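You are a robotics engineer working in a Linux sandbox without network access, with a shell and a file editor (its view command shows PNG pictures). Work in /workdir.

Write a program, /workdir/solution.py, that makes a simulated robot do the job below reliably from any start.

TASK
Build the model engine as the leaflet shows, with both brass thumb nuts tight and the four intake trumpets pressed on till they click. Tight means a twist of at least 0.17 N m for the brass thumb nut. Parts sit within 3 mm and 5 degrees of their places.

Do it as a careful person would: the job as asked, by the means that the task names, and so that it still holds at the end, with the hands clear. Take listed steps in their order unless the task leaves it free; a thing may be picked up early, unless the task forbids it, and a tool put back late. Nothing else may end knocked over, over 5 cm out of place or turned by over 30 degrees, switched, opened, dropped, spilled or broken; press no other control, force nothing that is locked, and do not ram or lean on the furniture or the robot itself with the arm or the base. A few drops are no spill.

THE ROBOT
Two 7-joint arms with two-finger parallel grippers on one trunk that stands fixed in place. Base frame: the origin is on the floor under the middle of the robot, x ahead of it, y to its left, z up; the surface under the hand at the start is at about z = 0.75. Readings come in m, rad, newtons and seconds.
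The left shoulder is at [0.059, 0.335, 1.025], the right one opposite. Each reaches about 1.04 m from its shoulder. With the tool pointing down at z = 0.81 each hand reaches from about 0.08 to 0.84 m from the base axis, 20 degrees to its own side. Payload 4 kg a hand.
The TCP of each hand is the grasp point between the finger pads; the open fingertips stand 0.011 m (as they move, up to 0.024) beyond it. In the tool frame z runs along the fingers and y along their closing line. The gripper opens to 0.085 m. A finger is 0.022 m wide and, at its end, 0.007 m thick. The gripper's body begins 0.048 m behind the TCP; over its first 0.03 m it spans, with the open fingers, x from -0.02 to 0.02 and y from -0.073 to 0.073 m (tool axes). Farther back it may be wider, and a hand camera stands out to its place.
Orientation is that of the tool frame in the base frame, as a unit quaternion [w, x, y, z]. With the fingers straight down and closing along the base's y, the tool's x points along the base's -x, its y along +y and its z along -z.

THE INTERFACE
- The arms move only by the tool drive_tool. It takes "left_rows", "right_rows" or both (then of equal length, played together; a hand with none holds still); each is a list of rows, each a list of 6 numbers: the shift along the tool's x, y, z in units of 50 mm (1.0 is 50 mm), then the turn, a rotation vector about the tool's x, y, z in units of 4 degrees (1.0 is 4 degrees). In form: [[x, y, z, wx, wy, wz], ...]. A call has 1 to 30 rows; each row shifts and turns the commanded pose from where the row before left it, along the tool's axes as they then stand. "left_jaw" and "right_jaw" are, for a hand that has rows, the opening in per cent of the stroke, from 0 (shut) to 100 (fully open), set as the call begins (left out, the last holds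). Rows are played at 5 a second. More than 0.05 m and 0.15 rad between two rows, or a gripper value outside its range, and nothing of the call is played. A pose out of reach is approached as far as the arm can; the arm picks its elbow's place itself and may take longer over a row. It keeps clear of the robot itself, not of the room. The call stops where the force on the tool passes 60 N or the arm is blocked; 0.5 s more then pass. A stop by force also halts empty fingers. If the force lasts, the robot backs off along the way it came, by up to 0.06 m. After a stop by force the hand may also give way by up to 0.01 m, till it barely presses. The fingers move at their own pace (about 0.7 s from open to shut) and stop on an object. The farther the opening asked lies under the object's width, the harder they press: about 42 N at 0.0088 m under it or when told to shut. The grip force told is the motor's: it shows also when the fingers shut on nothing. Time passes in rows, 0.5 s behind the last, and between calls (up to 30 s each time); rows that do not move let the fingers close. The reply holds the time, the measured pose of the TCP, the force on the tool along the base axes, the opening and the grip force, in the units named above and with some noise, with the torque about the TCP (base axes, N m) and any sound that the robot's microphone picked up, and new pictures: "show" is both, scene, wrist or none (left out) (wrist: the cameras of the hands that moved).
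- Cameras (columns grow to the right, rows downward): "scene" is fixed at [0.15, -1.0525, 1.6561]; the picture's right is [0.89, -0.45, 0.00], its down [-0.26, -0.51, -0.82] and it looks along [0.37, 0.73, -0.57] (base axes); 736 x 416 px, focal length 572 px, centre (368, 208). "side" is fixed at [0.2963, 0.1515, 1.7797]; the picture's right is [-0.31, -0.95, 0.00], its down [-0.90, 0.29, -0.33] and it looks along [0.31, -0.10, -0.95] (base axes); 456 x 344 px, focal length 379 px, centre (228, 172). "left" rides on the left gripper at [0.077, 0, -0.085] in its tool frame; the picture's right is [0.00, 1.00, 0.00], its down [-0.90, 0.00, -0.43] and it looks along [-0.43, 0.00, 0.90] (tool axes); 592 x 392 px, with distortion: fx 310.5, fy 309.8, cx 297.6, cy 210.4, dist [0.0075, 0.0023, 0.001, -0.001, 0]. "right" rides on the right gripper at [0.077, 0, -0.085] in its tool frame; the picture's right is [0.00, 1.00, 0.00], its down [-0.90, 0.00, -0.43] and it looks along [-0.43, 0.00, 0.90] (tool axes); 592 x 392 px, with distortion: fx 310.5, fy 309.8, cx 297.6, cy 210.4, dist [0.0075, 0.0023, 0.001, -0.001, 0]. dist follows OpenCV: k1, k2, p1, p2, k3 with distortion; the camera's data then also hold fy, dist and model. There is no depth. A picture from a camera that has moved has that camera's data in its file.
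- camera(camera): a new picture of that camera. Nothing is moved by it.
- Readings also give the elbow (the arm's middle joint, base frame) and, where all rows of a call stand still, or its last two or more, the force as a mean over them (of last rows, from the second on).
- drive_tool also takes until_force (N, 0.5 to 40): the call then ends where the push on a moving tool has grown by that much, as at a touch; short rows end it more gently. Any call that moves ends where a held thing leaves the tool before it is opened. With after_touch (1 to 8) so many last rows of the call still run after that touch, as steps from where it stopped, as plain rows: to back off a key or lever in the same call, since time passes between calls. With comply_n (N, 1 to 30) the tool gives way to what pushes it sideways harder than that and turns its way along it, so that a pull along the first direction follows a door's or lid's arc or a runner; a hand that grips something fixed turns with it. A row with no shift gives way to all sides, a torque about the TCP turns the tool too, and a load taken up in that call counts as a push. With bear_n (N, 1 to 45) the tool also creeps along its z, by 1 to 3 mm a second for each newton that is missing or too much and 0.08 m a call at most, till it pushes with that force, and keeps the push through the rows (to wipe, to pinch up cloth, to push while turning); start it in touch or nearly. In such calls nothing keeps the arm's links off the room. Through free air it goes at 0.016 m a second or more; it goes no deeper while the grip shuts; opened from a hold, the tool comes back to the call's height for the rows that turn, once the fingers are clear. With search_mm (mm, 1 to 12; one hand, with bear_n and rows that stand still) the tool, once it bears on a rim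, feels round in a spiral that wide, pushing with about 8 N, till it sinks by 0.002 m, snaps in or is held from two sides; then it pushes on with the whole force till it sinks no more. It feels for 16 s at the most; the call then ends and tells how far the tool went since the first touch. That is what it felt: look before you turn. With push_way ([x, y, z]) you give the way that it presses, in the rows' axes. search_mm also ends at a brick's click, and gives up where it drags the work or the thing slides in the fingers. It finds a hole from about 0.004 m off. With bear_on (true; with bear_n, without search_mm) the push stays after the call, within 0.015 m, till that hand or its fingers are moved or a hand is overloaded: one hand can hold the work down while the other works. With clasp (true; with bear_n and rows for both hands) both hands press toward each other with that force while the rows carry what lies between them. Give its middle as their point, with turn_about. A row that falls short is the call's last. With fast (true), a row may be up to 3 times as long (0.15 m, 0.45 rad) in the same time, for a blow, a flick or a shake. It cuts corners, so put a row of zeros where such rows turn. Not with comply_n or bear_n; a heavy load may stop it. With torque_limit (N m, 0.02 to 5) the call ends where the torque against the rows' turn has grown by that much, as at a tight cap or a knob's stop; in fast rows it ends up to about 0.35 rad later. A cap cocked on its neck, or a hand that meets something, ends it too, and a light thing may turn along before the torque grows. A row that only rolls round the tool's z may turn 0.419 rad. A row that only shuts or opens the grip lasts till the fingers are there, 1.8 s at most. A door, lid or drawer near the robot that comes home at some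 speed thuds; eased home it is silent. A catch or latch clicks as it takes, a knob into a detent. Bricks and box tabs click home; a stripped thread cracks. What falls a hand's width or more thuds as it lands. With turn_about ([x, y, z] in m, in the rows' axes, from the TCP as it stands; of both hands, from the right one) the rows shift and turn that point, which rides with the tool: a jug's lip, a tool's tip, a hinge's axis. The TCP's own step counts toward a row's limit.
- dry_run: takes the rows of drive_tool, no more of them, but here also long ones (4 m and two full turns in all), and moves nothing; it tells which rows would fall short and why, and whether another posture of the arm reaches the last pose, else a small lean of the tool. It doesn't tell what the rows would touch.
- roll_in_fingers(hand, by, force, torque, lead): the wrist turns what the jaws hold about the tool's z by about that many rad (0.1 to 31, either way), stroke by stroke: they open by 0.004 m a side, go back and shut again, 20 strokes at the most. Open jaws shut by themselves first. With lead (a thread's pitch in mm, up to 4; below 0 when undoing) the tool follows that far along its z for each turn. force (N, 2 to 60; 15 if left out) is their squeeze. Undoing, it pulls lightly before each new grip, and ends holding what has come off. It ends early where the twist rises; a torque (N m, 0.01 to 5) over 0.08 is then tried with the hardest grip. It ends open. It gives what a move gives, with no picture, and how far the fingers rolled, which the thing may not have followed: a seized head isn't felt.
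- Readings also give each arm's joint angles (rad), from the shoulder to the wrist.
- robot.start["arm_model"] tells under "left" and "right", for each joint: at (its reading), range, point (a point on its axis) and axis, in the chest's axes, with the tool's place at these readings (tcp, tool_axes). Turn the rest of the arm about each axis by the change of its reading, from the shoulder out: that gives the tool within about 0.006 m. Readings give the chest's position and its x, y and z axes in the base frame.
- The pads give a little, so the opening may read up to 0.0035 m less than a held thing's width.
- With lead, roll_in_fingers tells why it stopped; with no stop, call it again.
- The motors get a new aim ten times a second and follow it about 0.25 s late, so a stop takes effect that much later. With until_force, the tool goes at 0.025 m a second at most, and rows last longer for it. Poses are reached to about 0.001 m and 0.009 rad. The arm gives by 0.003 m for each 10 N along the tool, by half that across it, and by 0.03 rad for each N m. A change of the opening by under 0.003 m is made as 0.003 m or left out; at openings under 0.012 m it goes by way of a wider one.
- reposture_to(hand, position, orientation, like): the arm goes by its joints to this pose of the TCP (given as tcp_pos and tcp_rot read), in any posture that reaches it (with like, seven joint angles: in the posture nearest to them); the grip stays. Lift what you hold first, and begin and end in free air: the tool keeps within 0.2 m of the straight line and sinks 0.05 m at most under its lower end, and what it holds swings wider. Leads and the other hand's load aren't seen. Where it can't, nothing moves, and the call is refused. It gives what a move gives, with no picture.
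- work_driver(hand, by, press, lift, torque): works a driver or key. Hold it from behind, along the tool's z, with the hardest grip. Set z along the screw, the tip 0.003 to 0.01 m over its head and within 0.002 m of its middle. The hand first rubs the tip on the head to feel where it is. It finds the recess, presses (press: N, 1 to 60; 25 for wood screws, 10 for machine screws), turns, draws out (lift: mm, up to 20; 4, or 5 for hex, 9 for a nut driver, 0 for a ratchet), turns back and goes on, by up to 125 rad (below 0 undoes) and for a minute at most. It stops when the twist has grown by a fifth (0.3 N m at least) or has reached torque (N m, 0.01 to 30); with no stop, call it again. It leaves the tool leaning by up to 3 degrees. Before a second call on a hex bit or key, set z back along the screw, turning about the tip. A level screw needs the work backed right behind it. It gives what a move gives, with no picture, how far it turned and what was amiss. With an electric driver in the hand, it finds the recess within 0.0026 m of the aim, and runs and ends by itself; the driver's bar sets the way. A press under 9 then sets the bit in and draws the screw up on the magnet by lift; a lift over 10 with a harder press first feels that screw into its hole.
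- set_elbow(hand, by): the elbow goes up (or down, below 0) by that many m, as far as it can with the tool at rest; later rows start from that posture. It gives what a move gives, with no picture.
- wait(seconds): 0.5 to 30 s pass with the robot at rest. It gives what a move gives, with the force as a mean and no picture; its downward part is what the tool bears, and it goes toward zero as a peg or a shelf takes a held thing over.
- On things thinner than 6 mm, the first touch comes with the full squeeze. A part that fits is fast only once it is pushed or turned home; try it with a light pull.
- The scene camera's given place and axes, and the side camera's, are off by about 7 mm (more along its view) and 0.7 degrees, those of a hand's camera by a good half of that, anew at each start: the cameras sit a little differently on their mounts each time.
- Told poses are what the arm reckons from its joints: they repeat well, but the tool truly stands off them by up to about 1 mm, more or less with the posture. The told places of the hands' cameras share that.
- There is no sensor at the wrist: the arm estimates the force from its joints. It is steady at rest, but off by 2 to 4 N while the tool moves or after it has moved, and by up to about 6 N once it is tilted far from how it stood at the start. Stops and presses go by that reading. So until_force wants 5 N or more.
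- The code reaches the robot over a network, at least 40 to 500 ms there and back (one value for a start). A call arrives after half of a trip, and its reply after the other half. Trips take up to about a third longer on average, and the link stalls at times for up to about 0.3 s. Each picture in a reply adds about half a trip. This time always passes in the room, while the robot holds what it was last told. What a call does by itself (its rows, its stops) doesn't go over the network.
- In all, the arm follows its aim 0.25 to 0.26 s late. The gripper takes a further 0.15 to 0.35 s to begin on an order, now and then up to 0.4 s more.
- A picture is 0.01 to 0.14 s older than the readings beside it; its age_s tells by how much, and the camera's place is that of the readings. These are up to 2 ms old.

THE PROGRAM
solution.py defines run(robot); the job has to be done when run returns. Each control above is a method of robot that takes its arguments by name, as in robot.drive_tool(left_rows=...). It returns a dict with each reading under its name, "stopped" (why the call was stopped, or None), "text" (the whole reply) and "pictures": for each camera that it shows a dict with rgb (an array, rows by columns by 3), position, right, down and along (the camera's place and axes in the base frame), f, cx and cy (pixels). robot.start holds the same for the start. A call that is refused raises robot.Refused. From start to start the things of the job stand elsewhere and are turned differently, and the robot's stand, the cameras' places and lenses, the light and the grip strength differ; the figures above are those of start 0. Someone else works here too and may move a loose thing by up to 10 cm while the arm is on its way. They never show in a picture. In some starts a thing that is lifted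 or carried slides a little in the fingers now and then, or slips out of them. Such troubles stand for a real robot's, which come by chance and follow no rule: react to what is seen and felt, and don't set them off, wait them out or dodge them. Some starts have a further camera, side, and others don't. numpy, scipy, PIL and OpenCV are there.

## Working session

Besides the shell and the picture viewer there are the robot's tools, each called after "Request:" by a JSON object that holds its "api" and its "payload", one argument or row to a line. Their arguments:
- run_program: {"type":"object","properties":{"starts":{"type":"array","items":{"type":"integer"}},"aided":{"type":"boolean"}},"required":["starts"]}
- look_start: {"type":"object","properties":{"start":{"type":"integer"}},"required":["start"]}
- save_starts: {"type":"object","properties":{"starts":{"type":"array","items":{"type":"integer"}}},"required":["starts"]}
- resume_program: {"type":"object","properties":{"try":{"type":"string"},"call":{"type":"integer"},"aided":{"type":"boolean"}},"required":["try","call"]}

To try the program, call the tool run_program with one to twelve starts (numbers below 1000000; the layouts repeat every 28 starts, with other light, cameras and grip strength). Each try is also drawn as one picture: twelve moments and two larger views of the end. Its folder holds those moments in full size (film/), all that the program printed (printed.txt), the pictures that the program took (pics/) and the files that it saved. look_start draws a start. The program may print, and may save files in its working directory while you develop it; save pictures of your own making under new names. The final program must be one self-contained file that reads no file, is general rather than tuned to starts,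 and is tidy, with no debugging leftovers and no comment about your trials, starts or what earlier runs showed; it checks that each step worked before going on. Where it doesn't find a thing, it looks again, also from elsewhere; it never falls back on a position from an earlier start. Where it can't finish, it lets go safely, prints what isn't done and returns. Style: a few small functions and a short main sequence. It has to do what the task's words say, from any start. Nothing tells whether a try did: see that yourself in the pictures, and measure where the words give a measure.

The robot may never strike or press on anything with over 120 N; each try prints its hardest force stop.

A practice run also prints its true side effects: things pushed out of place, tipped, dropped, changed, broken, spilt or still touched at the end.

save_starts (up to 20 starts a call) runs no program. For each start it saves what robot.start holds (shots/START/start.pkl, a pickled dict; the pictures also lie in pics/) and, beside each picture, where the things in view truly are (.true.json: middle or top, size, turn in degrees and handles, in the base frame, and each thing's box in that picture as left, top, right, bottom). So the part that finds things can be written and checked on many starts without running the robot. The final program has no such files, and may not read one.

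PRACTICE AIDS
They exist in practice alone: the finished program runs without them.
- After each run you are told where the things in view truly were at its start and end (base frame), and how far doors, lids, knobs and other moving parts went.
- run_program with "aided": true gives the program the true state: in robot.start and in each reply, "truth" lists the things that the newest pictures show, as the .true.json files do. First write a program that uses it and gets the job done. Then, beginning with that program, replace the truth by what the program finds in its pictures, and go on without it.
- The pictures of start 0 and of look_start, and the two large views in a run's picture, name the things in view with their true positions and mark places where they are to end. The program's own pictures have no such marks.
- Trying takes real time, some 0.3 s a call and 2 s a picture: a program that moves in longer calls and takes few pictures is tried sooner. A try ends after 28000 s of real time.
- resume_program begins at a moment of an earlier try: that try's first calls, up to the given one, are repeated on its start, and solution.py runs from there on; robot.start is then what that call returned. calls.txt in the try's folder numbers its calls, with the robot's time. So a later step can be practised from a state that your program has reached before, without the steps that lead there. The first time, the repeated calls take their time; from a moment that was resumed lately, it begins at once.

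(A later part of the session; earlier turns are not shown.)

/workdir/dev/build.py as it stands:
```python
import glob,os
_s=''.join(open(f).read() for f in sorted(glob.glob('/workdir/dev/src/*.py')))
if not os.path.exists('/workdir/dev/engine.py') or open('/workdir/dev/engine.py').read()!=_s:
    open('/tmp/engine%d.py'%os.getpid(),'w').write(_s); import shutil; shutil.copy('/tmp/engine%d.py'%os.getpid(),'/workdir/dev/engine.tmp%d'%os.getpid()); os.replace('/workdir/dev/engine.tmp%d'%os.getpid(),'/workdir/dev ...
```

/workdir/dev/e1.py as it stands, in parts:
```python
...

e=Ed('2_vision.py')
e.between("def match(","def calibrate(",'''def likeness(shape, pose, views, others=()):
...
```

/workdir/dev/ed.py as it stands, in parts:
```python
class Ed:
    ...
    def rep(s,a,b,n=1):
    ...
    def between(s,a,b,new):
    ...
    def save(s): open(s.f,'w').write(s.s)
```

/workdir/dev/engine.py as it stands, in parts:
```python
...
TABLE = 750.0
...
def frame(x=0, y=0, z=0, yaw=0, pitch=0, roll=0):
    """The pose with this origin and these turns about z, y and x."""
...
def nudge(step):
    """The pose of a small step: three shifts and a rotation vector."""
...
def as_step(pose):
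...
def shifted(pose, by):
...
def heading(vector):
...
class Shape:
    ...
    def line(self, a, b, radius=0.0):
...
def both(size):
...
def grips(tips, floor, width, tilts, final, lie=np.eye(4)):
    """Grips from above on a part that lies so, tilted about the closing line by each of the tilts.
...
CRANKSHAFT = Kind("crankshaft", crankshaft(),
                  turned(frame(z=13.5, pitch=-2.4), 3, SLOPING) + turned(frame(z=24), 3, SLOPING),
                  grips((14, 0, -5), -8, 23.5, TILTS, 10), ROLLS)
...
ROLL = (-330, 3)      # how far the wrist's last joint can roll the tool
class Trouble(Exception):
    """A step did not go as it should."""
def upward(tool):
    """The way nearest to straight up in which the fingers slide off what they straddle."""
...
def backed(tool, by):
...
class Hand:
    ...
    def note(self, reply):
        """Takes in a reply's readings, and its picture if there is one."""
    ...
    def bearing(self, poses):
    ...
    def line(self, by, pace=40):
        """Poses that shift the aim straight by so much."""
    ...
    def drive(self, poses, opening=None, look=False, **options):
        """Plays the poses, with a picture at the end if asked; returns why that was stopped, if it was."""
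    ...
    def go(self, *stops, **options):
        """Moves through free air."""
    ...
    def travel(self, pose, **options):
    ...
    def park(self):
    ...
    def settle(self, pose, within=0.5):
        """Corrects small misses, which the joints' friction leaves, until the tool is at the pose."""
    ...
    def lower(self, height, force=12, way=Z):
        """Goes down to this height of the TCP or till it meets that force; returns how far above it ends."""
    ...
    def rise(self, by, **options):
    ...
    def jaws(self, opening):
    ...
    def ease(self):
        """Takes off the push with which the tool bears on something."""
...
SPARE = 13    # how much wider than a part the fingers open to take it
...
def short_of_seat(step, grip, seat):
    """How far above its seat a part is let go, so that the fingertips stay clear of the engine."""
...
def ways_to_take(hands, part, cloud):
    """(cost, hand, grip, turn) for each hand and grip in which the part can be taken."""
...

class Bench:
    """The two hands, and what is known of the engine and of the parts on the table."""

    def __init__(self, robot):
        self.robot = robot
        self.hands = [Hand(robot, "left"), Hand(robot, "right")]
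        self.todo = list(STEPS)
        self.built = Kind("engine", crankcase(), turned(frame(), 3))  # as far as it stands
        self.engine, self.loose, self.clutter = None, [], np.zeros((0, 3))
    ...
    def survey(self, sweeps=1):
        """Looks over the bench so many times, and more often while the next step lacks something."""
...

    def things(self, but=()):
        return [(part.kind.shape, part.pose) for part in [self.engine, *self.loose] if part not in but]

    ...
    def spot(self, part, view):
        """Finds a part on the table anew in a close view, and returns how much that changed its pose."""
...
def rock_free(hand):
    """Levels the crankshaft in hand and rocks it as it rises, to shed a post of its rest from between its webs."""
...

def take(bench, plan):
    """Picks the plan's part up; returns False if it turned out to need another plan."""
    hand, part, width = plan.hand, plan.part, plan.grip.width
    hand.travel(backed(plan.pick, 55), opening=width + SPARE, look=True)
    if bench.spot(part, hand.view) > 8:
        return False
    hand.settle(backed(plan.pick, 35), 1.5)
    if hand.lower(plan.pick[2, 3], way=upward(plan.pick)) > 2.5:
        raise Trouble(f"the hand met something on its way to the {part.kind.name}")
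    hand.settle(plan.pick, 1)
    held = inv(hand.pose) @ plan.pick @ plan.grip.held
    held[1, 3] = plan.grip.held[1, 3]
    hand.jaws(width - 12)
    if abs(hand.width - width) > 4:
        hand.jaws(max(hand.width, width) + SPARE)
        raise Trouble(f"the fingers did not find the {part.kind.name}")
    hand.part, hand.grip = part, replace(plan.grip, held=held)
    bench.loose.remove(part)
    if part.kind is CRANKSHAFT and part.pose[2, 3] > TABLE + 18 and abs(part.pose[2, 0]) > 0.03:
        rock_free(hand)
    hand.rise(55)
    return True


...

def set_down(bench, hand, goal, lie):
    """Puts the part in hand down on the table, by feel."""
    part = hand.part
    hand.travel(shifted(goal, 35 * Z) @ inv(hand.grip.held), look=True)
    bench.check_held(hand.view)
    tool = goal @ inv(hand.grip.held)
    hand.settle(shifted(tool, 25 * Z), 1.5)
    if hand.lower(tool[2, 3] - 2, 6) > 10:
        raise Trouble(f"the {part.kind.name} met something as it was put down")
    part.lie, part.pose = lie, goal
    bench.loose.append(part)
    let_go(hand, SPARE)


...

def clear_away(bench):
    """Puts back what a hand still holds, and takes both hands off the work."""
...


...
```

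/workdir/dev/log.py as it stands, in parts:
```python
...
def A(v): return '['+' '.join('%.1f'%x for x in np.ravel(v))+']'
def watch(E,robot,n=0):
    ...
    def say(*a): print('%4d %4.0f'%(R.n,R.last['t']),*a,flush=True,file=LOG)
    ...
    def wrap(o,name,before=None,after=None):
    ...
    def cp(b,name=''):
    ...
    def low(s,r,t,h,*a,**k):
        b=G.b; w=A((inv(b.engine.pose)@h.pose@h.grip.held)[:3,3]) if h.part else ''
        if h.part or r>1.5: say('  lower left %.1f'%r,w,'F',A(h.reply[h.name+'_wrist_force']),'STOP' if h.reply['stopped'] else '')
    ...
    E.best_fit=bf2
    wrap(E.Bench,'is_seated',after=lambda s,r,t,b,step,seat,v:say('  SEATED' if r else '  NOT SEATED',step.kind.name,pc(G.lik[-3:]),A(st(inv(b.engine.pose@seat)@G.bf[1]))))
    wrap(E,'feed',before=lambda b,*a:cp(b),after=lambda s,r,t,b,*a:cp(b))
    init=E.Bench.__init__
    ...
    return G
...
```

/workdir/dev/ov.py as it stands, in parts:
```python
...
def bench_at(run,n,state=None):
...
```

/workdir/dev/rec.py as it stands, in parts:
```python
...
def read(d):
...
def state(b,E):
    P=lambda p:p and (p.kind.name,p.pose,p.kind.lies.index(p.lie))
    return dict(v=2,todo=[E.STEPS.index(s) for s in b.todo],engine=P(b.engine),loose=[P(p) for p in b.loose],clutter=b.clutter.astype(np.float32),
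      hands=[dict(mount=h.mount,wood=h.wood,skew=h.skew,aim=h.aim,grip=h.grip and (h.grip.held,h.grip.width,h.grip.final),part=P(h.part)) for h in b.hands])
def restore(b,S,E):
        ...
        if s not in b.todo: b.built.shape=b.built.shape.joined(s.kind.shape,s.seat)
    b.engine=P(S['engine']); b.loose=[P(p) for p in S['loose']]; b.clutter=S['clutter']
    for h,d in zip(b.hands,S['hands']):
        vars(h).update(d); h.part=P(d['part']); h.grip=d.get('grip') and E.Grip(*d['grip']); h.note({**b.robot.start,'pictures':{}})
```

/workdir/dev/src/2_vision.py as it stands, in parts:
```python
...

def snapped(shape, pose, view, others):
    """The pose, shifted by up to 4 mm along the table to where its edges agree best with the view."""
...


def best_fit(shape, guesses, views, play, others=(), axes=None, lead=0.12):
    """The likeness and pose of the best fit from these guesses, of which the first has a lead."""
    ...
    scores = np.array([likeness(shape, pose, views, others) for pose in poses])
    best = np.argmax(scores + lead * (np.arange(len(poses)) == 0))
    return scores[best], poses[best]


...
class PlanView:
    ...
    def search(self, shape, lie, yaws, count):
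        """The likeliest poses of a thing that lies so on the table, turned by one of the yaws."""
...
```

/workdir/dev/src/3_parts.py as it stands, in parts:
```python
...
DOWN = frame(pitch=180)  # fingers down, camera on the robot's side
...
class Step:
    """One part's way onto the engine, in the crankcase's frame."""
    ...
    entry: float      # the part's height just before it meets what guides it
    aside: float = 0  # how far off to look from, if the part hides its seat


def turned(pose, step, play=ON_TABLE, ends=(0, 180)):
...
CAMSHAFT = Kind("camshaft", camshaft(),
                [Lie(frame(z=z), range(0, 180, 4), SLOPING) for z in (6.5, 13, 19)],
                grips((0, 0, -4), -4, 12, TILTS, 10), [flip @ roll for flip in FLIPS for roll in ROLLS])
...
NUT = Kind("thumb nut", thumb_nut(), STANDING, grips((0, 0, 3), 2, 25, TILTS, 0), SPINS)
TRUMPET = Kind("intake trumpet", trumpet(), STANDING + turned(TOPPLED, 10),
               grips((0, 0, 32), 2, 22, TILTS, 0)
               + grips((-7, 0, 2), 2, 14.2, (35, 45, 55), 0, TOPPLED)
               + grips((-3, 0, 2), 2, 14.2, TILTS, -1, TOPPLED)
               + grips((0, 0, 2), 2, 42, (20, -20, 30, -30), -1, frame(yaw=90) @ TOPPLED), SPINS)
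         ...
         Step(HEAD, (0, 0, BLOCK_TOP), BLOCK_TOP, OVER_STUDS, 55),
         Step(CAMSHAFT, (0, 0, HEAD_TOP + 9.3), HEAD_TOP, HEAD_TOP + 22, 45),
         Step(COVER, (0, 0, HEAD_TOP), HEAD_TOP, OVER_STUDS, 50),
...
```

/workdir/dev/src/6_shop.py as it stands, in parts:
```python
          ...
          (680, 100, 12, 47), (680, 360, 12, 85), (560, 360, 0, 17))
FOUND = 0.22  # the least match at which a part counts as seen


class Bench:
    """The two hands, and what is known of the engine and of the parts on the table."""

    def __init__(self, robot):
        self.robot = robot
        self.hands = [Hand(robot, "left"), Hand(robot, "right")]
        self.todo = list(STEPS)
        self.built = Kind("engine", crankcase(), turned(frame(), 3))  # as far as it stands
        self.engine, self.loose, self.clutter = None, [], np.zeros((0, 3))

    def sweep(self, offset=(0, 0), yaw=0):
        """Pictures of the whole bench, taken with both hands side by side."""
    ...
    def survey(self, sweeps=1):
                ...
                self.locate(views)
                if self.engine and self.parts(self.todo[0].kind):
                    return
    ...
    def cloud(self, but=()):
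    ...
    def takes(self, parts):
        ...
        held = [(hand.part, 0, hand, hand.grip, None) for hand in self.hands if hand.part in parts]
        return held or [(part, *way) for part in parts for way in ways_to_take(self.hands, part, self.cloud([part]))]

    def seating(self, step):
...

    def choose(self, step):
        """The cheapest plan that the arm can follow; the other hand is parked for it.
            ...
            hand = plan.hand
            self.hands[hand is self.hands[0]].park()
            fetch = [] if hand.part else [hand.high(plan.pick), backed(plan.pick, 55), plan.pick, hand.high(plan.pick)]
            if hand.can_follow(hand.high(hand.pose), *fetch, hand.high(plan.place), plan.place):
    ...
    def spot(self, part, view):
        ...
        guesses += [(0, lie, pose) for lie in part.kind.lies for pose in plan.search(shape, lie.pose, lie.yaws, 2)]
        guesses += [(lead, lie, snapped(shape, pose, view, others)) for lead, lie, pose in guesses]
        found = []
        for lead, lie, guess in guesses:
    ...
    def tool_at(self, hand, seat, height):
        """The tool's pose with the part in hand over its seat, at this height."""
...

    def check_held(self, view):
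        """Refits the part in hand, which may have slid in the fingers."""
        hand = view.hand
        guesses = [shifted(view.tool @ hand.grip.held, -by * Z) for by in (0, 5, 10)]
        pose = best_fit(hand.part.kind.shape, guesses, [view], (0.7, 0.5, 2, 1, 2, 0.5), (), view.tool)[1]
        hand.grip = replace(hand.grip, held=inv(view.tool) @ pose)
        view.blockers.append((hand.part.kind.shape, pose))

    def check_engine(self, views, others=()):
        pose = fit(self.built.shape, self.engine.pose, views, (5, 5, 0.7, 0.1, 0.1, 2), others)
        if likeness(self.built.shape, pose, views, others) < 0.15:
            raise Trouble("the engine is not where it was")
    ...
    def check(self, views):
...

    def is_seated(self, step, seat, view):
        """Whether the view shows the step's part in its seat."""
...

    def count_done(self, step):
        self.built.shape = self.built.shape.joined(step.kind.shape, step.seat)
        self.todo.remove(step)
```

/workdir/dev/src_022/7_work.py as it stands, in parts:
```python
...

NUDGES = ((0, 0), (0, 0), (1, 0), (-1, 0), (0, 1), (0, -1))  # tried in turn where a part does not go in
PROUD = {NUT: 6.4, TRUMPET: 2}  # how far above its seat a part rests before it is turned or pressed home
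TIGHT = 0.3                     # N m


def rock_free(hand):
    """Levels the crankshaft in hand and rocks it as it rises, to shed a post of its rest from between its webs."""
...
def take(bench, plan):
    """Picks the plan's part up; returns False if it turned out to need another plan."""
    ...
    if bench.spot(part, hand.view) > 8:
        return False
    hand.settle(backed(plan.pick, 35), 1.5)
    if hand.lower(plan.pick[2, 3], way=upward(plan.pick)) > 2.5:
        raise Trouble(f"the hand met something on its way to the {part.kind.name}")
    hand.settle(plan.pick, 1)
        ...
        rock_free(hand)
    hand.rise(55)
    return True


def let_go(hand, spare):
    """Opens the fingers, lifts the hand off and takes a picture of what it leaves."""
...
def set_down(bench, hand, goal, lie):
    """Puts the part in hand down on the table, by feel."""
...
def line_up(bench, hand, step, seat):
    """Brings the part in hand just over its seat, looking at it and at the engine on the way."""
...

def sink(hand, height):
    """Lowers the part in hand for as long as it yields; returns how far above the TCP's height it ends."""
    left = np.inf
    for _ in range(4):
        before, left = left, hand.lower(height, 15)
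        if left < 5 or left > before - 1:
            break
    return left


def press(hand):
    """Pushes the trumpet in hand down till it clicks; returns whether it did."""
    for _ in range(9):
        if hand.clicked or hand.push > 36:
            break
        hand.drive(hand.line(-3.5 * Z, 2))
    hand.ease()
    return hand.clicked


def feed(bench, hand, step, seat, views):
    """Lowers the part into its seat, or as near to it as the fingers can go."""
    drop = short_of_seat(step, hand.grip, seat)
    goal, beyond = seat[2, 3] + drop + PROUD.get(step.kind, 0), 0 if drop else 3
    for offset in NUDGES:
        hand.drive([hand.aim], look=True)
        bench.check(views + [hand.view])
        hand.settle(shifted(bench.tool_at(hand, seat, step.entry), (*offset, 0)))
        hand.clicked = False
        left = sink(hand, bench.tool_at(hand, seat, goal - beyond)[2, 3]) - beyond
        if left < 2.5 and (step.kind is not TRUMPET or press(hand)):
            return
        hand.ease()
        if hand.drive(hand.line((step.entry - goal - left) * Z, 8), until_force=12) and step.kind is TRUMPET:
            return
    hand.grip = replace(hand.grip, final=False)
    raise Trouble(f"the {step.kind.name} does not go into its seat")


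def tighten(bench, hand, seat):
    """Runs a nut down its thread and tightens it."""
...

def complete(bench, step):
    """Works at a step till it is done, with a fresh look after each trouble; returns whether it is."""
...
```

```bash
cd /workdir/dev; cp -r src src_023pre; python - <<'EOF'
from ed import Ed
e=Ed('2_vision.py')
e.between('def snapped(','def best_fit','')
e.rep('def best_fit(shape, guesses, views, play, others=(), axes=None, lead=0.12):','def best_fit(shape, guesses, views, play, others, axes):')
e.rep('scores + lead * (np.arange','scores + 0.12 * (np.arange')
e.save()

e=Ed('3_parts.py')
e.rep('''    aside: float = 0  # how far off to look from, if the part hides its seat
''','''    aside: float = 0  # how far off to look from, if the part hides its seat
    nudges: tuple = ((0, 0), (1, 0), (-1, 0), (0, 1), (0, -1))  # tried in turn where it does not go in
''')
e.rep('''Step(CAMSHAFT, (0, 0, HEAD_TOP + 9.3), HEAD_TOP, HEAD_TOP + 22, 45),''',
'''Step(CAMSHAFT, (0, 0, HEAD_TOP + 10.3), HEAD_TOP, HEAD_TOP + 22, 45,
              ((4, 0), (-4, 0), (0, 1.5), (0, -1.5), (8, 0), (-8, 0))),''')
e.save()

e=Ed('6_shop.py')
e.rep('''FOUND = 0.22  # the least match at which a part counts as seen

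''','''FOUND = 0.22  # the least match at which a part counts as seen


@dataclass
class Perch:
    """A part that was let go on the engine but is not yet known to be home."""
    hand: Hand
    seat: np.ndarray
    tool: np.ndarray  # where the hand let go of it; both are in the crankcase's frame
    is_fast: bool

''')
e.rep('''        self.engine, self.loose, self.clutter = None, [], np.zeros((0, 3))
''','''        self.engine, self.loose, self.clutter = None, [], np.zeros((0, 3))
        self.perch, self.botched = None, []  # the last are the tool's poses at picks that failed
''')
e.rep("if self.engine and self.parts(self.todo[0].kind):","if self.engine and (self.perch or self.parts(self.todo[0].kind)):")
e.rep('''        return held or [(part, *way) for part in parts for way in ways_to_take(self.hands, part, self.cloud([part]))]
''','''        return held or [(part, cost + self.misgivings(part.pose @ turn @ inv(grip.held)), hand, grip, turn)
                        for part in parts for cost, hand, grip, turn in ways_to_take(self.hands, part, self.cloud([part]))]

    def misgivings(self, pick):
        return sum(max(0, 12 - norm(as_step(inv(botched) @ pick)) / 2) for botched in self.botched)
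''')
e.rep('''            self.hands[hand is self.hands[0]].park()
''','''            self.make_way(hand)
''')
e.rep('''    def choose(self, step):''','''    def make_way(self, hand):
        self.hands[hand is self.hands[0]].park()

    def choose(self, step):''')
e.rep('''        guesses += [(lead, lie, snapped(shape, pose, view, others)) for lead, lie, pose in guesses]
''','')
e.between('    def check_held(self','    def check_engine','''    def check_held(self, view):
        """Refits the part in hand, which may have slid or swung in the fingers."""
        hand, shape = view.hand, view.hand.part.kind.shape
        slides = [frame(), *(frame(z=z) for z in (5, 10, -5)), *map(frame, both(6)), *(frame(pitch=by) for by in both(8))]
        guesses = [view.tool @ slide @ hand.grip.held for slide in slides]
        score, pose = best_fit(shape, guesses, [view], (0.7, 0.5, 2, 1, 2, 0.5), (), view.tool)
        if score > 0.22:
            hand.grip = replace(hand.grip, held=inv(view.tool) @ pose)
        view.blockers.append((shape, view.tool @ hand.grip.held))

''')
e.between('    def is_seated(self','    def count_done','''    def misfit(self, step):
        """How far off its seat the perched part shows, in tolerances: infinite if it does not show there."""
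        shape, seat, views = step.kind.shape, self.perch.seat, [self.perch.hand.view]
        self.check_engine(views, [(shape, self.engine.pose @ seat)])
        guesses = [self.engine.pose @ shifted(seat, up * Z) for up in (0, 5, 10)]
        others = [(self.built.shape, shifted(self.engine.pose, -2 * Z))]
        score, pose = best_fit(shape, guesses, views, (1, 1, 6, 1, 2, 1), others, self.engine.pose)
        off = abs(as_step(inv(self.engine.pose @ seat) @ pose)) / (3, 3, 3.5, 9, 5, 5)
        return off.max() if score > 0.33 - 0.35 * shape.bonus else np.inf

''')
e.rep('''        self.todo.remove(step)
''','''        self.todo.remove(step)
        self.perch = None
''')
e.save()

e=Ed('7_work.py')
e.between('NUDGES =','def rock_free','''PROUD = {NUT: 6.4, TRUMPET: 2}  # how far above its seat a part rests before it is turned or pressed home
TIGHT, TIGHT_ENOUGH = 0.27, 0.19  # N m: the twist asked for, and the least at which the fingers may slip


''')
e.rep('''        return False
    hand.settle(backed(plan.pick, 35), 1.5)
''','''        return False
    bench.botched.append(plan.pick)
    hand.settle(backed(plan.pick, 35), 1.5)
''')
e.rep('''    hand.rise(55)
    return True
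''','''    hand.rise(55)
    bench.botched.pop()
    return True
''')
e.between('def sink(','def complete(','''def sink(hand, height):
    """Lowers the part in hand for as long as it yields; returns how far above the TCP's height it ends."""
    left = np.inf
    for _ in range(4):
        before, left = left, hand.lower(height, 15)
        hand.ease()
        if left < 5 or left > before - 1:
            break
    return left


def feed(bench, hand, step, seat, views):
    """Lowers the part into its seat, or as near to it as the fingers can go."""
    drop = short_of_seat(step, hand.grip, seat)
    goal, beyond = seat[2, 3] + drop + PROUD.get(step.kind, 0), 0 if drop else 3
    for offset in ((0, 0), *step.nudges):
        hand.drive([hand.aim], look=True)
        bench.check(views + [hand.view])
        hand.settle(bench.tool_at(hand, shifted(seat, (*offset, 0)), step.entry))
        left = sink(hand, bench.tool_at(hand, seat, goal - beyond)[2, 3]) - beyond
        if left < 3:
            return
        hand.drive(hand.line((step.entry - goal - left) * Z, 8), until_force=12)
    hand.grip = replace(hand.grip, final=False)
    raise Trouble(f"the {step.kind.name} does not go into its seat")


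def press(bench, perch):
    """Bears down on the perched part with the fingertips, till it clicks or the push is firm."""
    hand, tool = perch.hand, bench.engine.pose @ perch.tool
    above = backed(tool, 50)
    hand.go(above, opening=hand.grip.width - 10)
    hand.settle(above, 1)
    hand.clicked = False
    hand.lower(tool[2, 3], 8, upward(tool))
    for _ in range(9):
        if hand.clicked or hand.push > 36 or hand.pose[2, 3] < tool[2, 3] - 3:
            break
        hand.drive(hand.line(-3.5 * Z, 2))
    perch.is_fast |= hand.clicked
    hand.ease()
    hand.go(backed(tool, 60))
    hand.drive([hand.aim] * 2, 60, look=True)


def tighten(bench, perch):
    """Runs the perched nut down its thread and tightens it."""
    hand, axis = perch.hand, frame(*(bench.engine.pose @ perch.seat)[:2, 3], (bench.engine.pose @ perch.tool)[2, 3])
    tool = axis @ frame(yaw=hand.bearing(axis) + hand.side * np.mean(ROLL)) @ DOWN
    hand.go(backed(tool, 40), opening=hand.grip.width + 8)
    come_down(hand, tool, NUT)
    for _ in range(4):
        hand.note(bench.robot.roll_in_fingers(hand=hand.name, by=20, lead=1.0, torque=TIGHT))
        hand.aim = hand.pose
        if hand.reply["stopped"]:
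            break
    slipped_at = re.search(r"about ([\\d.]+) N m", hand.reply["text"])
    perch.is_fast = "rose to the torque" in hand.reply["text"] or bool(slipped_at and float(slipped_at[1]) >= TIGHT_ENOUGH)
    perch.tool[2, 3] = max(hand.pose[2, 3] - bench.engine.pose[2, 3], bench.tool_at(hand, perch.seat, COVER_TOP)[2, 3] - bench.engine.pose[2, 3])
    let_go(hand, hand.grip.width + 8)


def look_over(bench, turn):
    """Takes a picture of the perched part, with the hand turned so."""
    hand = bench.perch.hand
    bench.make_way(hand)
    hand.travel(backed(bench.engine.pose @ bench.perch.tool, 60) @ frame(yaw=turn), opening=60, look=True)


def secure(bench, step):
    """Drives the perched part home; the step is done once it is fast and a picture shows it in its seat."""
    perch = bench.perch
    for turn in (0, 20, -20):
        if turn:
            look_over(bench, turn)
        misfit = bench.misfit(step)
        if misfit == np.inf and len(bench.parts(step.kind)) >= sum(due.kind is step.kind for due in bench.todo):
            bench.perch = None
            return
        if not perch.is_fast or misfit > 1 and (step.kind is not NUT or misfit < np.inf):
            (tighten if step.kind is NUT else press)(bench, perch)
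            misfit = bench.misfit(step)
        if perch.is_fast and misfit <= 1:
            return bench.count_done(step)
    raise Trouble(f"the {step.kind.name} is not home in its seat")


def advance(bench, step):
    """Brings a part one move nearer to its seat."""
    plan = bench.choose(step)
    hand, seat = plan.hand, inv(bench.engine.pose) @ plan.goal
    if not hand.part and not take(bench, plan):
        return
    if plan.lie:
        return set_down(bench, hand, plan.goal, plan.lie)
    feed(bench, hand, step, seat, line_up(bench, hand, step, seat))
    bench.perch = Perch(hand, seat, inv(bench.engine.pose) @ hand.pose, step.kind not in PROUD)
    let_go(hand, hand.width + 8)


''')
e.save()
EOF
grep -n "let_go\|def complete" src/7_work.py; python - <<'EOF'
import sys; sys.path.insert(0,'/workdir/dev')
from rec import *
C={c[0]:c for c in read('/workdir/runs/022_start37')}
for n in range(250,258):
    c=C[n]; r=c[3]; print(n,c[1],{k:v for k,v in c[2].items() if 'rows' not in k},r['left_gripper_width'],r['right_gripper_width'],np.round(r['left_tcp_pos'],4),np.round(r['right_tcp_pos'],4),r['stopped'])
print(C[255][3]['text'])
C={c[0]:c for c in read('/workdir/runs/022_start30')}
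for n,c in C.items():
    if c[1]=='roll_in_fingers': r=c[3]; print(n,r['left_gripper_width'],r['right_gripper_width'],np.round(r['left_tcp_pos'],4),np.round(r['right_tcp_pos'],4),r['stopped'],r['fingers rolled'], r['t'])
EOF
```

```text
44:def let_go(hand, spare):
63:    let_go(hand, SPARE)
138:    let_go(hand, hand.grip.width + 8)
176:    let_go(hand, hand.width + 8)
179:def complete(bench, step):
250 drive_tool {'show': 'none'} 0.0332 0.0381 [0.6063 0.1384 0.9133] [ 0.3896 -0.53    1.0313] None
251 drive_tool {'show': 'none'} 0.0332 0.0381 [0.605  0.1377 0.9131] [ 0.3897 -0.53    1.0312] None
252 drive_tool {'show': 'none'} 0.0332 0.0381 [0.6053 0.1389 0.9117] [ 0.3896 -0.53    1.0312] None
253 roll_in_fingers {'hand': 'left', 'by': 20, 'lead': 1.0, 'torque': 0.3} 0.0385 0.0381 [0.6055 0.1378 0.9096] [ 0.3897 -0.53    1.0313] None
254 roll_in_fingers {'hand': 'left', 'by': 20, 'lead': 1.0, 'torque': 0.3} 0.0385 0.0381 [0.6048 0.1389 0.9083] [ 0.3896 -0.53    1.0312] None
255 roll_in_fingers {'hand': 'left', 'by': 20, 'lead': 1.0, 'torque': 0.3} 0.0376 0.0381 [0.6047 0.1379 0.9069] [ 0.3896 -0.53    1.0312] it turns too hard, or the strokes slip, at about 0.24 N m
256 roll_in_fingers {'hand': 'left', 'by': 20, 'lead': 1.0, 'torque': 0.3} 0.0 0.0381 [0.6062 0.1437 0.9032] [ 0.3897 -0.53    1.0313] the grip shut on nothing
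257 roll_in_fingers {'hand': 'left', 'by': 20, 'lead': 1.0, 'torque': 0.3} 0.0 0.0381 [0.6062 0.1437 0.9032] [ 0.3896 -0.53    1.0312] the jaws are shut, and hold nothing
t: 597.6
left_tcp_pos: [0.6047, 0.1379, 0.9069]
left_tcp_rot: [0.001, -0.375, 0.927, -0.005]
left_wrist_force: [0.0, 1.1, -1.7]
left_mean force: [-0.02, 1.27, -1.68]
left_ft_torque: [-0.39, 0.06, 0.0]
left_gripper_width: 0.0376
left_gripper_force: 0.1
left_joint angles: [0.079, 0.805, -0.522, 1.203, 0.386, 1.222, 1.778]
left_elbow: [0.36, 0.3131, 1.3191]
right_tcp_pos: [0.3896, -0.53, 1.0312]
right_tcp_rot: [-0.001, 0.707, 0.707, 0.001]
right_wrist_force: [-2.2, -1.8, 2.1]
right_mean force: [-2.35, -1.85, 2.01]
right_ft_torque: [0.27, -0.54, -0.01]
right_gripper_width: 0.0381
right_gripper_force: 0.1
right_joint angles: [-0.333, 0.206, 0.267, 1.681, -0.058, 1.264, 2.183]
right_elbow: [0.141, -0.364, 1.4359]
chest position: [-0.0, 0.0001, 1.025]
chest axes: [[1.0, 0.0, 0.0], [0.0, 1.0, 0.0], [0.0, 0.0, 1.0]]
fingers rolled: 4.608
strokes: 4
stopped: it turns too hard, or the strokes slip, at about 0.24 N m
177 0.0419 0.0376 [0.3916 0.5307 1.0279] [0.5199 0.0613 0.9085] None 16.057 408.0
178 0.0419 0.0376 [0.3916 0.5307 1.0279] [0.5207 0.0622 0.9073] None 12.392 467.4
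179 0.0419 0.0376 [0.3916 0.5307 1.0279] [0.5209 0.0621 0.9068] the twist at the wrist rose to the torque asked for 9.652 532.0
199 0.0376 0.0455 [ 0.4279 -0.0389  0.9099] [ 0.3912 -0.5302  1.0327] None 15.708 629.9
200 0.0376 0.0455 [ 0.4279 -0.0386  0.9079] [ 0.3913 -0.5304  1.0326] None 12.566 689.2
201 0.0376 0.0455 [ 0.4277 -0.0381  0.9062] [ 0.3913 -0.5304  1.0326] the twist at the wrist rose to the torque asked for 9.652 752.7
```

```bash
cd /workdir/dev; python - <<'EOF'
from ed import Ed
e=Ed('6_shop.py')
e.between('@dataclass\nclass Perch','class Bench','''@dataclass
class Perch:
    """A part that is put on the engine but not yet known to be home. Poses are in the crankcase's frame."""
    hand: Hand
    seat: np.ndarray
    tool: np.ndarray  # where the hand lets go of it
    is_fast: bool


''')
e.rep('''    def things(self, but=()):''','''    def has_all(self, kind):
        return len(self.parts(kind)) >= sum(step.kind is kind for step in self.todo)

    def things(self, but=()):''')
e.save()
e=Ed('7_work.py')
e.between('def take(','def set_down(','''def come_down(hand, tool, kind):
    """Lowers the open fingers round a part."""
    hand.settle(backed(tool, 35), 1.5)
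    if hand.lower(tool[2, 3], way=upward(tool)) > 2.5:
        raise Trouble(f"the hand met something on its way to the {kind.name}")
    hand.settle(tool, 0.8)


def take(bench, plan):
    """Picks the plan's part up; returns False if it turned out to need another plan."""
    hand, part, width = plan.hand, plan.part, plan.grip.width
    hand.travel(backed(plan.pick, 55), opening=width + SPARE, look=True)
    if bench.spot(part, hand.view) > 8:
        return False
    bench.botched.append(plan.pick)
    come_down(hand, plan.pick, part.kind)
    held = inv(hand.pose) @ plan.pick @ plan.grip.held
    held[1, 3] = plan.grip.held[1, 3]
    hand.jaws(width - 12)
    if abs(hand.width - width) > 4:
        hand.jaws(max(hand.width, width) + SPARE)
        raise Trouble(f"the fingers did not find the {part.kind.name}")
    hand.part, hand.grip = part, replace(plan.grip, held=held)
    bench.loose.remove(part)
    if part.kind is CRANKSHAFT and part.pose[2, 3] > TABLE + 18 and abs(part.pose[2, 0]) > 0.03:
        rock_free(hand)
    hand.rise(55)
    bench.botched.pop()
    return True


def let_go(hand, spare):
    """Opens the fingers, lifts the hand off and takes a picture of what it leaves."""
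    hand.ease()
    hand.part = None
    hand.jaws(hand.grip.width + spare)
    hand.rise(60, look=True)


''')
e.between('def press(','def clear_away(','''def press(bench, perch):
    """Bears down on the perched part with the fingertips, till it clicks or the push is firm."""
    hand, tool = perch.hand, bench.engine.pose @ perch.tool
    hand.go(backed(tool, 45), opening=hand.grip.width - 10)
    hand.settle(backed(tool, 45), 0.8)
    hand.clicked = False
    hand.lower(tool[2, 3], 8, upward(tool))
    for _ in range(10):
        if hand.clicked or hand.push > 36 or hand.pose[2, 3] < tool[2, 3] - 3:
            break
        hand.drive(hand.line(-3.5 * Z, 2))
    perch.is_fast |= hand.clicked
    hand.ease()
    hand.go(backed(tool, 60))
    hand.drive([hand.aim] * 2, hand.grip.width + SPARE, look=True)


def tighten(bench, perch):
    """Runs the perched nut down its thread and tightens it."""
    hand, axis = perch.hand, frame(*(bench.engine.pose @ perch.tool)[:3, 3])
    tool = axis @ frame(yaw=hand.bearing(axis) + hand.side * np.mean(ROLL)) @ DOWN
    hand.go(backed(tool, 45), opening=hand.grip.width + SPARE)
    come_down(hand, tool, NUT)
    for _ in range(4):
        hand.note(bench.robot.roll_in_fingers(hand=hand.name, by=20, lead=1.0, torque=TIGHT))
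        hand.aim = hand.pose
        if hand.reply["stopped"]:
            break
    why = hand.reply["stopped"] or ""
    twists = [float(twist) for twist in re.findall(r"about ([\\d.]+) N m", why)]
    perch.is_fast = "rose to the torque" in why or max(twists, default=0) >= TIGHT_ENOUGH
    let_go(hand, SPARE)


def look_over(bench, turn):
    """Takes a picture of the perched part, with the hand turned so."""
    hand, tool = bench.perch.hand, bench.engine.pose @ bench.perch.tool
    bench.make_way(hand)
    hand.travel(backed(tool, 60) @ frame(yaw=turn), opening=hand.grip.width + SPARE, look=True)


def secure(bench, step):
    """Drives the perched part home. The step is done once it is fast and a picture shows it in its seat."""
    perch = bench.perch
    for turn in (0, 15, -15):
        if turn:
            look_over(bench, turn)
        misfit = bench.misfit(step)
        if misfit == np.inf and bench.has_all(step.kind):
            bench.perch = None
            return
        if misfit > 1 or not perch.is_fast:
            (tighten if step.kind is NUT else press)(bench, perch)
            misfit = bench.misfit(step)
        if misfit <= 1 and perch.is_fast:
            return bench.count_done(step)
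    raise Trouble(f"the {step.kind.name} is not home in its seat")


def advance(bench, step):
    """Brings a part one move nearer to its seat."""
    plan = bench.choose(step)
    hand, seat = plan.hand, inv(bench.engine.pose) @ plan.goal
    if not hand.part and not take(bench, plan):
        return
    if plan.lie:
        return set_down(bench, hand, plan.goal, plan.lie)
    up = short_of_seat(step, plan.grip, seat) + PROUD.get(step.kind, 0)
    bench.perch = Perch(hand, seat, shifted(seat, up * Z) @ inv(plan.grip.held), step.kind not in PROUD)
    feed(bench, hand, step, seat, line_up(bench, hand, step, seat))
    let_go(hand, 7)


def complete(bench, step):
    """Works at a step till it is done, with a fresh look after each trouble; returns whether it is."""
    troubles = 0
    for _ in range(30):
        try:
            if not bench.engine or not (bench.perch or bench.parts(step.kind)):
                bench.survey(min(1 + troubles // 2, 3))
                if bench.perch:
                    look_over(bench, 0)
            (secure if bench.perch else advance)(bench, step)
        except (Trouble, bench.robot.Refused) as trouble:
            print(f"Trouble: {trouble}")
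            bench.engine, troubles = None, troubles + 1
            if bench.perch and bench.perch.hand.part:
                bench.perch = None
        if step not in bench.todo or troubles > 5:
            break
    return step not in bench.todo


''')
e.save()

e=Ed('/workdir/dev/log.py')
e.rep("b=G.b; w=A((inv(b.engine.pose)@h.pose@h.grip.held)[:3,3]) if h.part else ''","b=G.b; w=A((inv(b.engine.pose)@h.pose@h.grip.held)[:3,3]) if h.part and b.engine else ''")
e.rep("""    wrap(E.Bench,'is_seated',after=lambda s,r,t,b,step,seat,v:say('  SEATED' if r else '  NOT SEATED',step.kind.name,pc(G.lik[-3:]),A(st(inv(b.engine.pose@seat)@G.bf[1]))))
""","""    wrap(E.Bench,'misfit',after=lambda s,r,t,b,step:say('  SEATED' if r<=1 else '  NOT SEATED','%.1f'%r,step.kind.name,pc(G.lik[-3:]),A(st(inv(b.engine.pose@b.perch.seat)@G.bf[1]))))
    wrap(E,'press',after=lambda s,r,t,b,p:say('  pressed',p.is_fast))
    wrap(E,'tighten',after=lambda s,r,t,b,p:say('  tightened',p.is_fast))
    wrap(E,'secure',before=lambda b,*a:cp(b))
""")
e.rep("before=lambda b,*a:cp(b),after=lambda s,r,t,b,*a:cp(b))","before=lambda b,*a:cp(b))")
e.save()
e=Ed('/workdir/dev/rec.py')
e.rep("return dict(v=2,","return dict(v=2,perch=b.perch and (b.hands.index(b.perch.hand),b.perch.seat,b.perch.tool,b.perch.is_fast),")
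e.rep("b.clutter=S['clutter']\n","b.clutter=S['clutter']\n    b.perch=S.get('perch') and E.Perch(b.hands[S['perch'][0]],*S['perch'][1:])\n")
e.save()
EOF
python build.py; python -m pyflakes engine.py 2>&1 | head; grep -h "took w\|PLAN" ../runs/022_start3[09]/log.txt | awk '/PLAN/{k=$4" "$5} /took/{print k,$5}' | sort | uniq -c | awk '{printf "%s %s %s; ", $2,$3,$4}'
```

```text
python3.13: No module named pyflakes
cam cover 34.0; cam cover 34.1; camshaft l 10.8; camshaft l 10.9; camshaft l 11.7; crankshaft l 23.5; crankshaft l 23.8; cylinder block 36.0; cylinder block 36.1; cylinder head 56.8; cylinder liner 23.1; cylinder liner 23.5; cylinder liner 23.8; cylinder liner 24.1; intake trumpet 13.9; intake trumpet 14.1; intake trumpet 20.8; intake trumpet 20.9; intake trumpet 21.1; intake trumpet 21.5; intake trumpet 21.6; intake trumpet 42.0; intake trumpet 42.2; thumb nut 24.9; thumb nut 25.1; 
```

```bash
cd /workdir/dev; cat > t_mock.py <<'EOF'
"""mock robot: runs secure() for nut and trumpet without physics"""
from ov import *
from scipy.spatial.transform import Rotation as Ro
b,v=bench_at('022_start30',176)
class M:
    Refused=KeyError
    def __init__(s,r): s.start=r; s.r=dict(r,pictures={}); s.T={h.name:h.pose@inv(h.skew) for h in b.hands}
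    def out(s,**k):
        for n,T in s.T.items():
            s.r[n+'_tcp_pos']=T[:3,3]/1000; s.r[n+'_tcp_rot']=np.roll(Ro.from_matrix(T[:3,:3]).as_quat(),1)
        return {**s.r,'stopped':None,'text':'',**k}
    def drive_tool(s,**k):
        for n in s.T:
            for row in k.get(n+'_rows',[]): s.T[n]=s.T[n]@E.nudge(np.array(row)*[50,50,50,4,4,4])
            if n+'_jaw' in k: s.r[n+'_gripper_width']=k[n+'_jaw']*.000853
            if n+'_rows' in k: print(n,len(k[n+'_rows']),s.T[n][:3,3].round(1),{a:c for a,c in k.items() if 'rows' not in a})
        return s.out()
    def roll_in_fingers(s,**k): print('roll',k); return s.out(stopped='it turns too hard, or the strokes slip, at about 0.24 N m')
m=M(b.robot.start); b.robot=m
for h in b.hands: h.robot=m; h.part=None; h.aim=h.pose
h=b.hands[1]
for step in (E.STEPS[9],E.STEPS[11],E.STEPS[2]):
    seat=E.frame(*step.seat,yaw=-E.heading(b.engine.pose[:3,0])); g=step.kind.grips[0]; h.grip=g
    up=E.short_of_seat(step,g,seat)+E.PROUD.get(step.kind,0)
    b.perch=E.Perch(h,seat,E.shifted(seat,up*E.Z)@inv(g.held),step.kind not in E.PROUD)
    ms=iter([2,.5,.5,.5,.5,.5,.5]); b.misfit=lambda s:next(ms)
    print('----',step.kind.name,up)
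    try: E.look_over(b,0); E.secure(b,step); print('ok',b.perch)
    except (E.Trouble,ValueError) as e: print('T',e)
EOF
python t_mock.py 2>&1 | cut -c1-150 | head -70
```

```text
---- thumb nut 6.4
right 22 [521.1  59.7 971.1] {'right_jaw': 44.54865181711606, 'show': 'wrist'}
right 18 [521.1  59.9 956.1] {'right_jaw': 44.54865181711606, 'show': 'none'}
right 1 [521.2  59.8 946.1] {'show': 'none'}
right 5 [521.2  59.7 911.1] {'show': 'none', 'until_force': 12}
roll {'hand': 'right', 'by': 20, 'lead': 1.0, 'torque': 0.27}
right 1 [521.2  59.7 911.1] {'right_jaw': 44.54865181711606, 'show': 'none'}
right 5 [521.2  59.9 971.1] {'show': 'wrist'}
ok None
---- intake trumpet 2
right 21 [474.2  60.  971.6] {'right_jaw': 41.03165298944901, 'show': 'wrist'}
right 1 [474.2  60.  956.6] {'right_jaw': 14.06799531066823, 'show': 'none'}
right 1 [472.4  60.2 956.6] {'show': 'none'}
right 6 [472.4  60.3 911.6] {'show': 'none', 'until_force': 8}
right 2 [472.4  60.3 908.1] {'show': 'none'}
right 2 [474.2  60.  971.6] {'show': 'none'}
right 3 [474.2  60.  971.6] {'right_jaw': 41.03165298944901, 'show': 'wrist'}
right 6 [474.2  60.  971.6] {'right_jaw': 41.03165298944901, 'show': 'wrist'}
right 3 [474.2  60.  956.6] {'right_jaw': 14.06799531066823, 'show': 'none'}
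right 1 [472.4  60.2 956.6] {'show': 'none'}
right 6 [472.4  60.3 911.6] {'show': 'none', 'until_force': 8}
right 2 [472.4  60.3 908.1] {'show': 'none'}
right 2 [474.2  60.  971.6] {'show': 'none'}
right 3 [474.2  60.  971.6] {'right_jaw': 41.03165298944901, 'show': 'wrist'}
right 6 [474.2  60.  971.6] {'right_jaw': 41.03165298944901, 'show': 'wrist'}
right 3 [474.2  60.  956.6] {'right_jaw': 14.06799531066823, 'show': 'none'}
right 1 [472.4  60.2 956.6] {'show': 'none'}
right 6 [472.4  60.3 911.6] {'show': 'none', 'until_force': 8}
right 2 [472.4  60.3 908.1] {'show': 'none'}
right 2 [474.2  60.  971.6] {'show': 'none'}
right 3 [474.2  60.  971.6] {'right_jaw': 41.03165298944901, 'show': 'wrist'}
T the intake trumpet is not home in its seat
---- cylinder liner 9.200000000000003
right 5 [498.6  43.8 918.8] {'right_jaw': 43.376318874560376, 'show': 'wrist'}
right 1 [498.6  43.9 903.8] {'right_jaw': 16.412661195779602, 'show': 'none'}
right 1 [496.6  44.2 903.8] {'show': 'none'}
right 6 [496.7  44.3 858.8] {'show': 'none', 'until_force': 8}
right 2 [496.7  44.3 855.3] {'show': 'none'}
right 2 [498.6  43.8 918.8] {'show': 'none'}
right 3 [498.6  43.8 918.8] {'right_jaw': 43.376318874560376, 'show': 'wrist'}
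T list.remove(x): x not in list
```

```bash
cd /workdir; cp -r dev/src dev/src_023; cat solution.py
```

```text
import sys; sys.path.insert(0,'/workdir/dev')
from log import *
def run(robot):
    E=load(); G=watch(E,robot); E.run(G.R)
```

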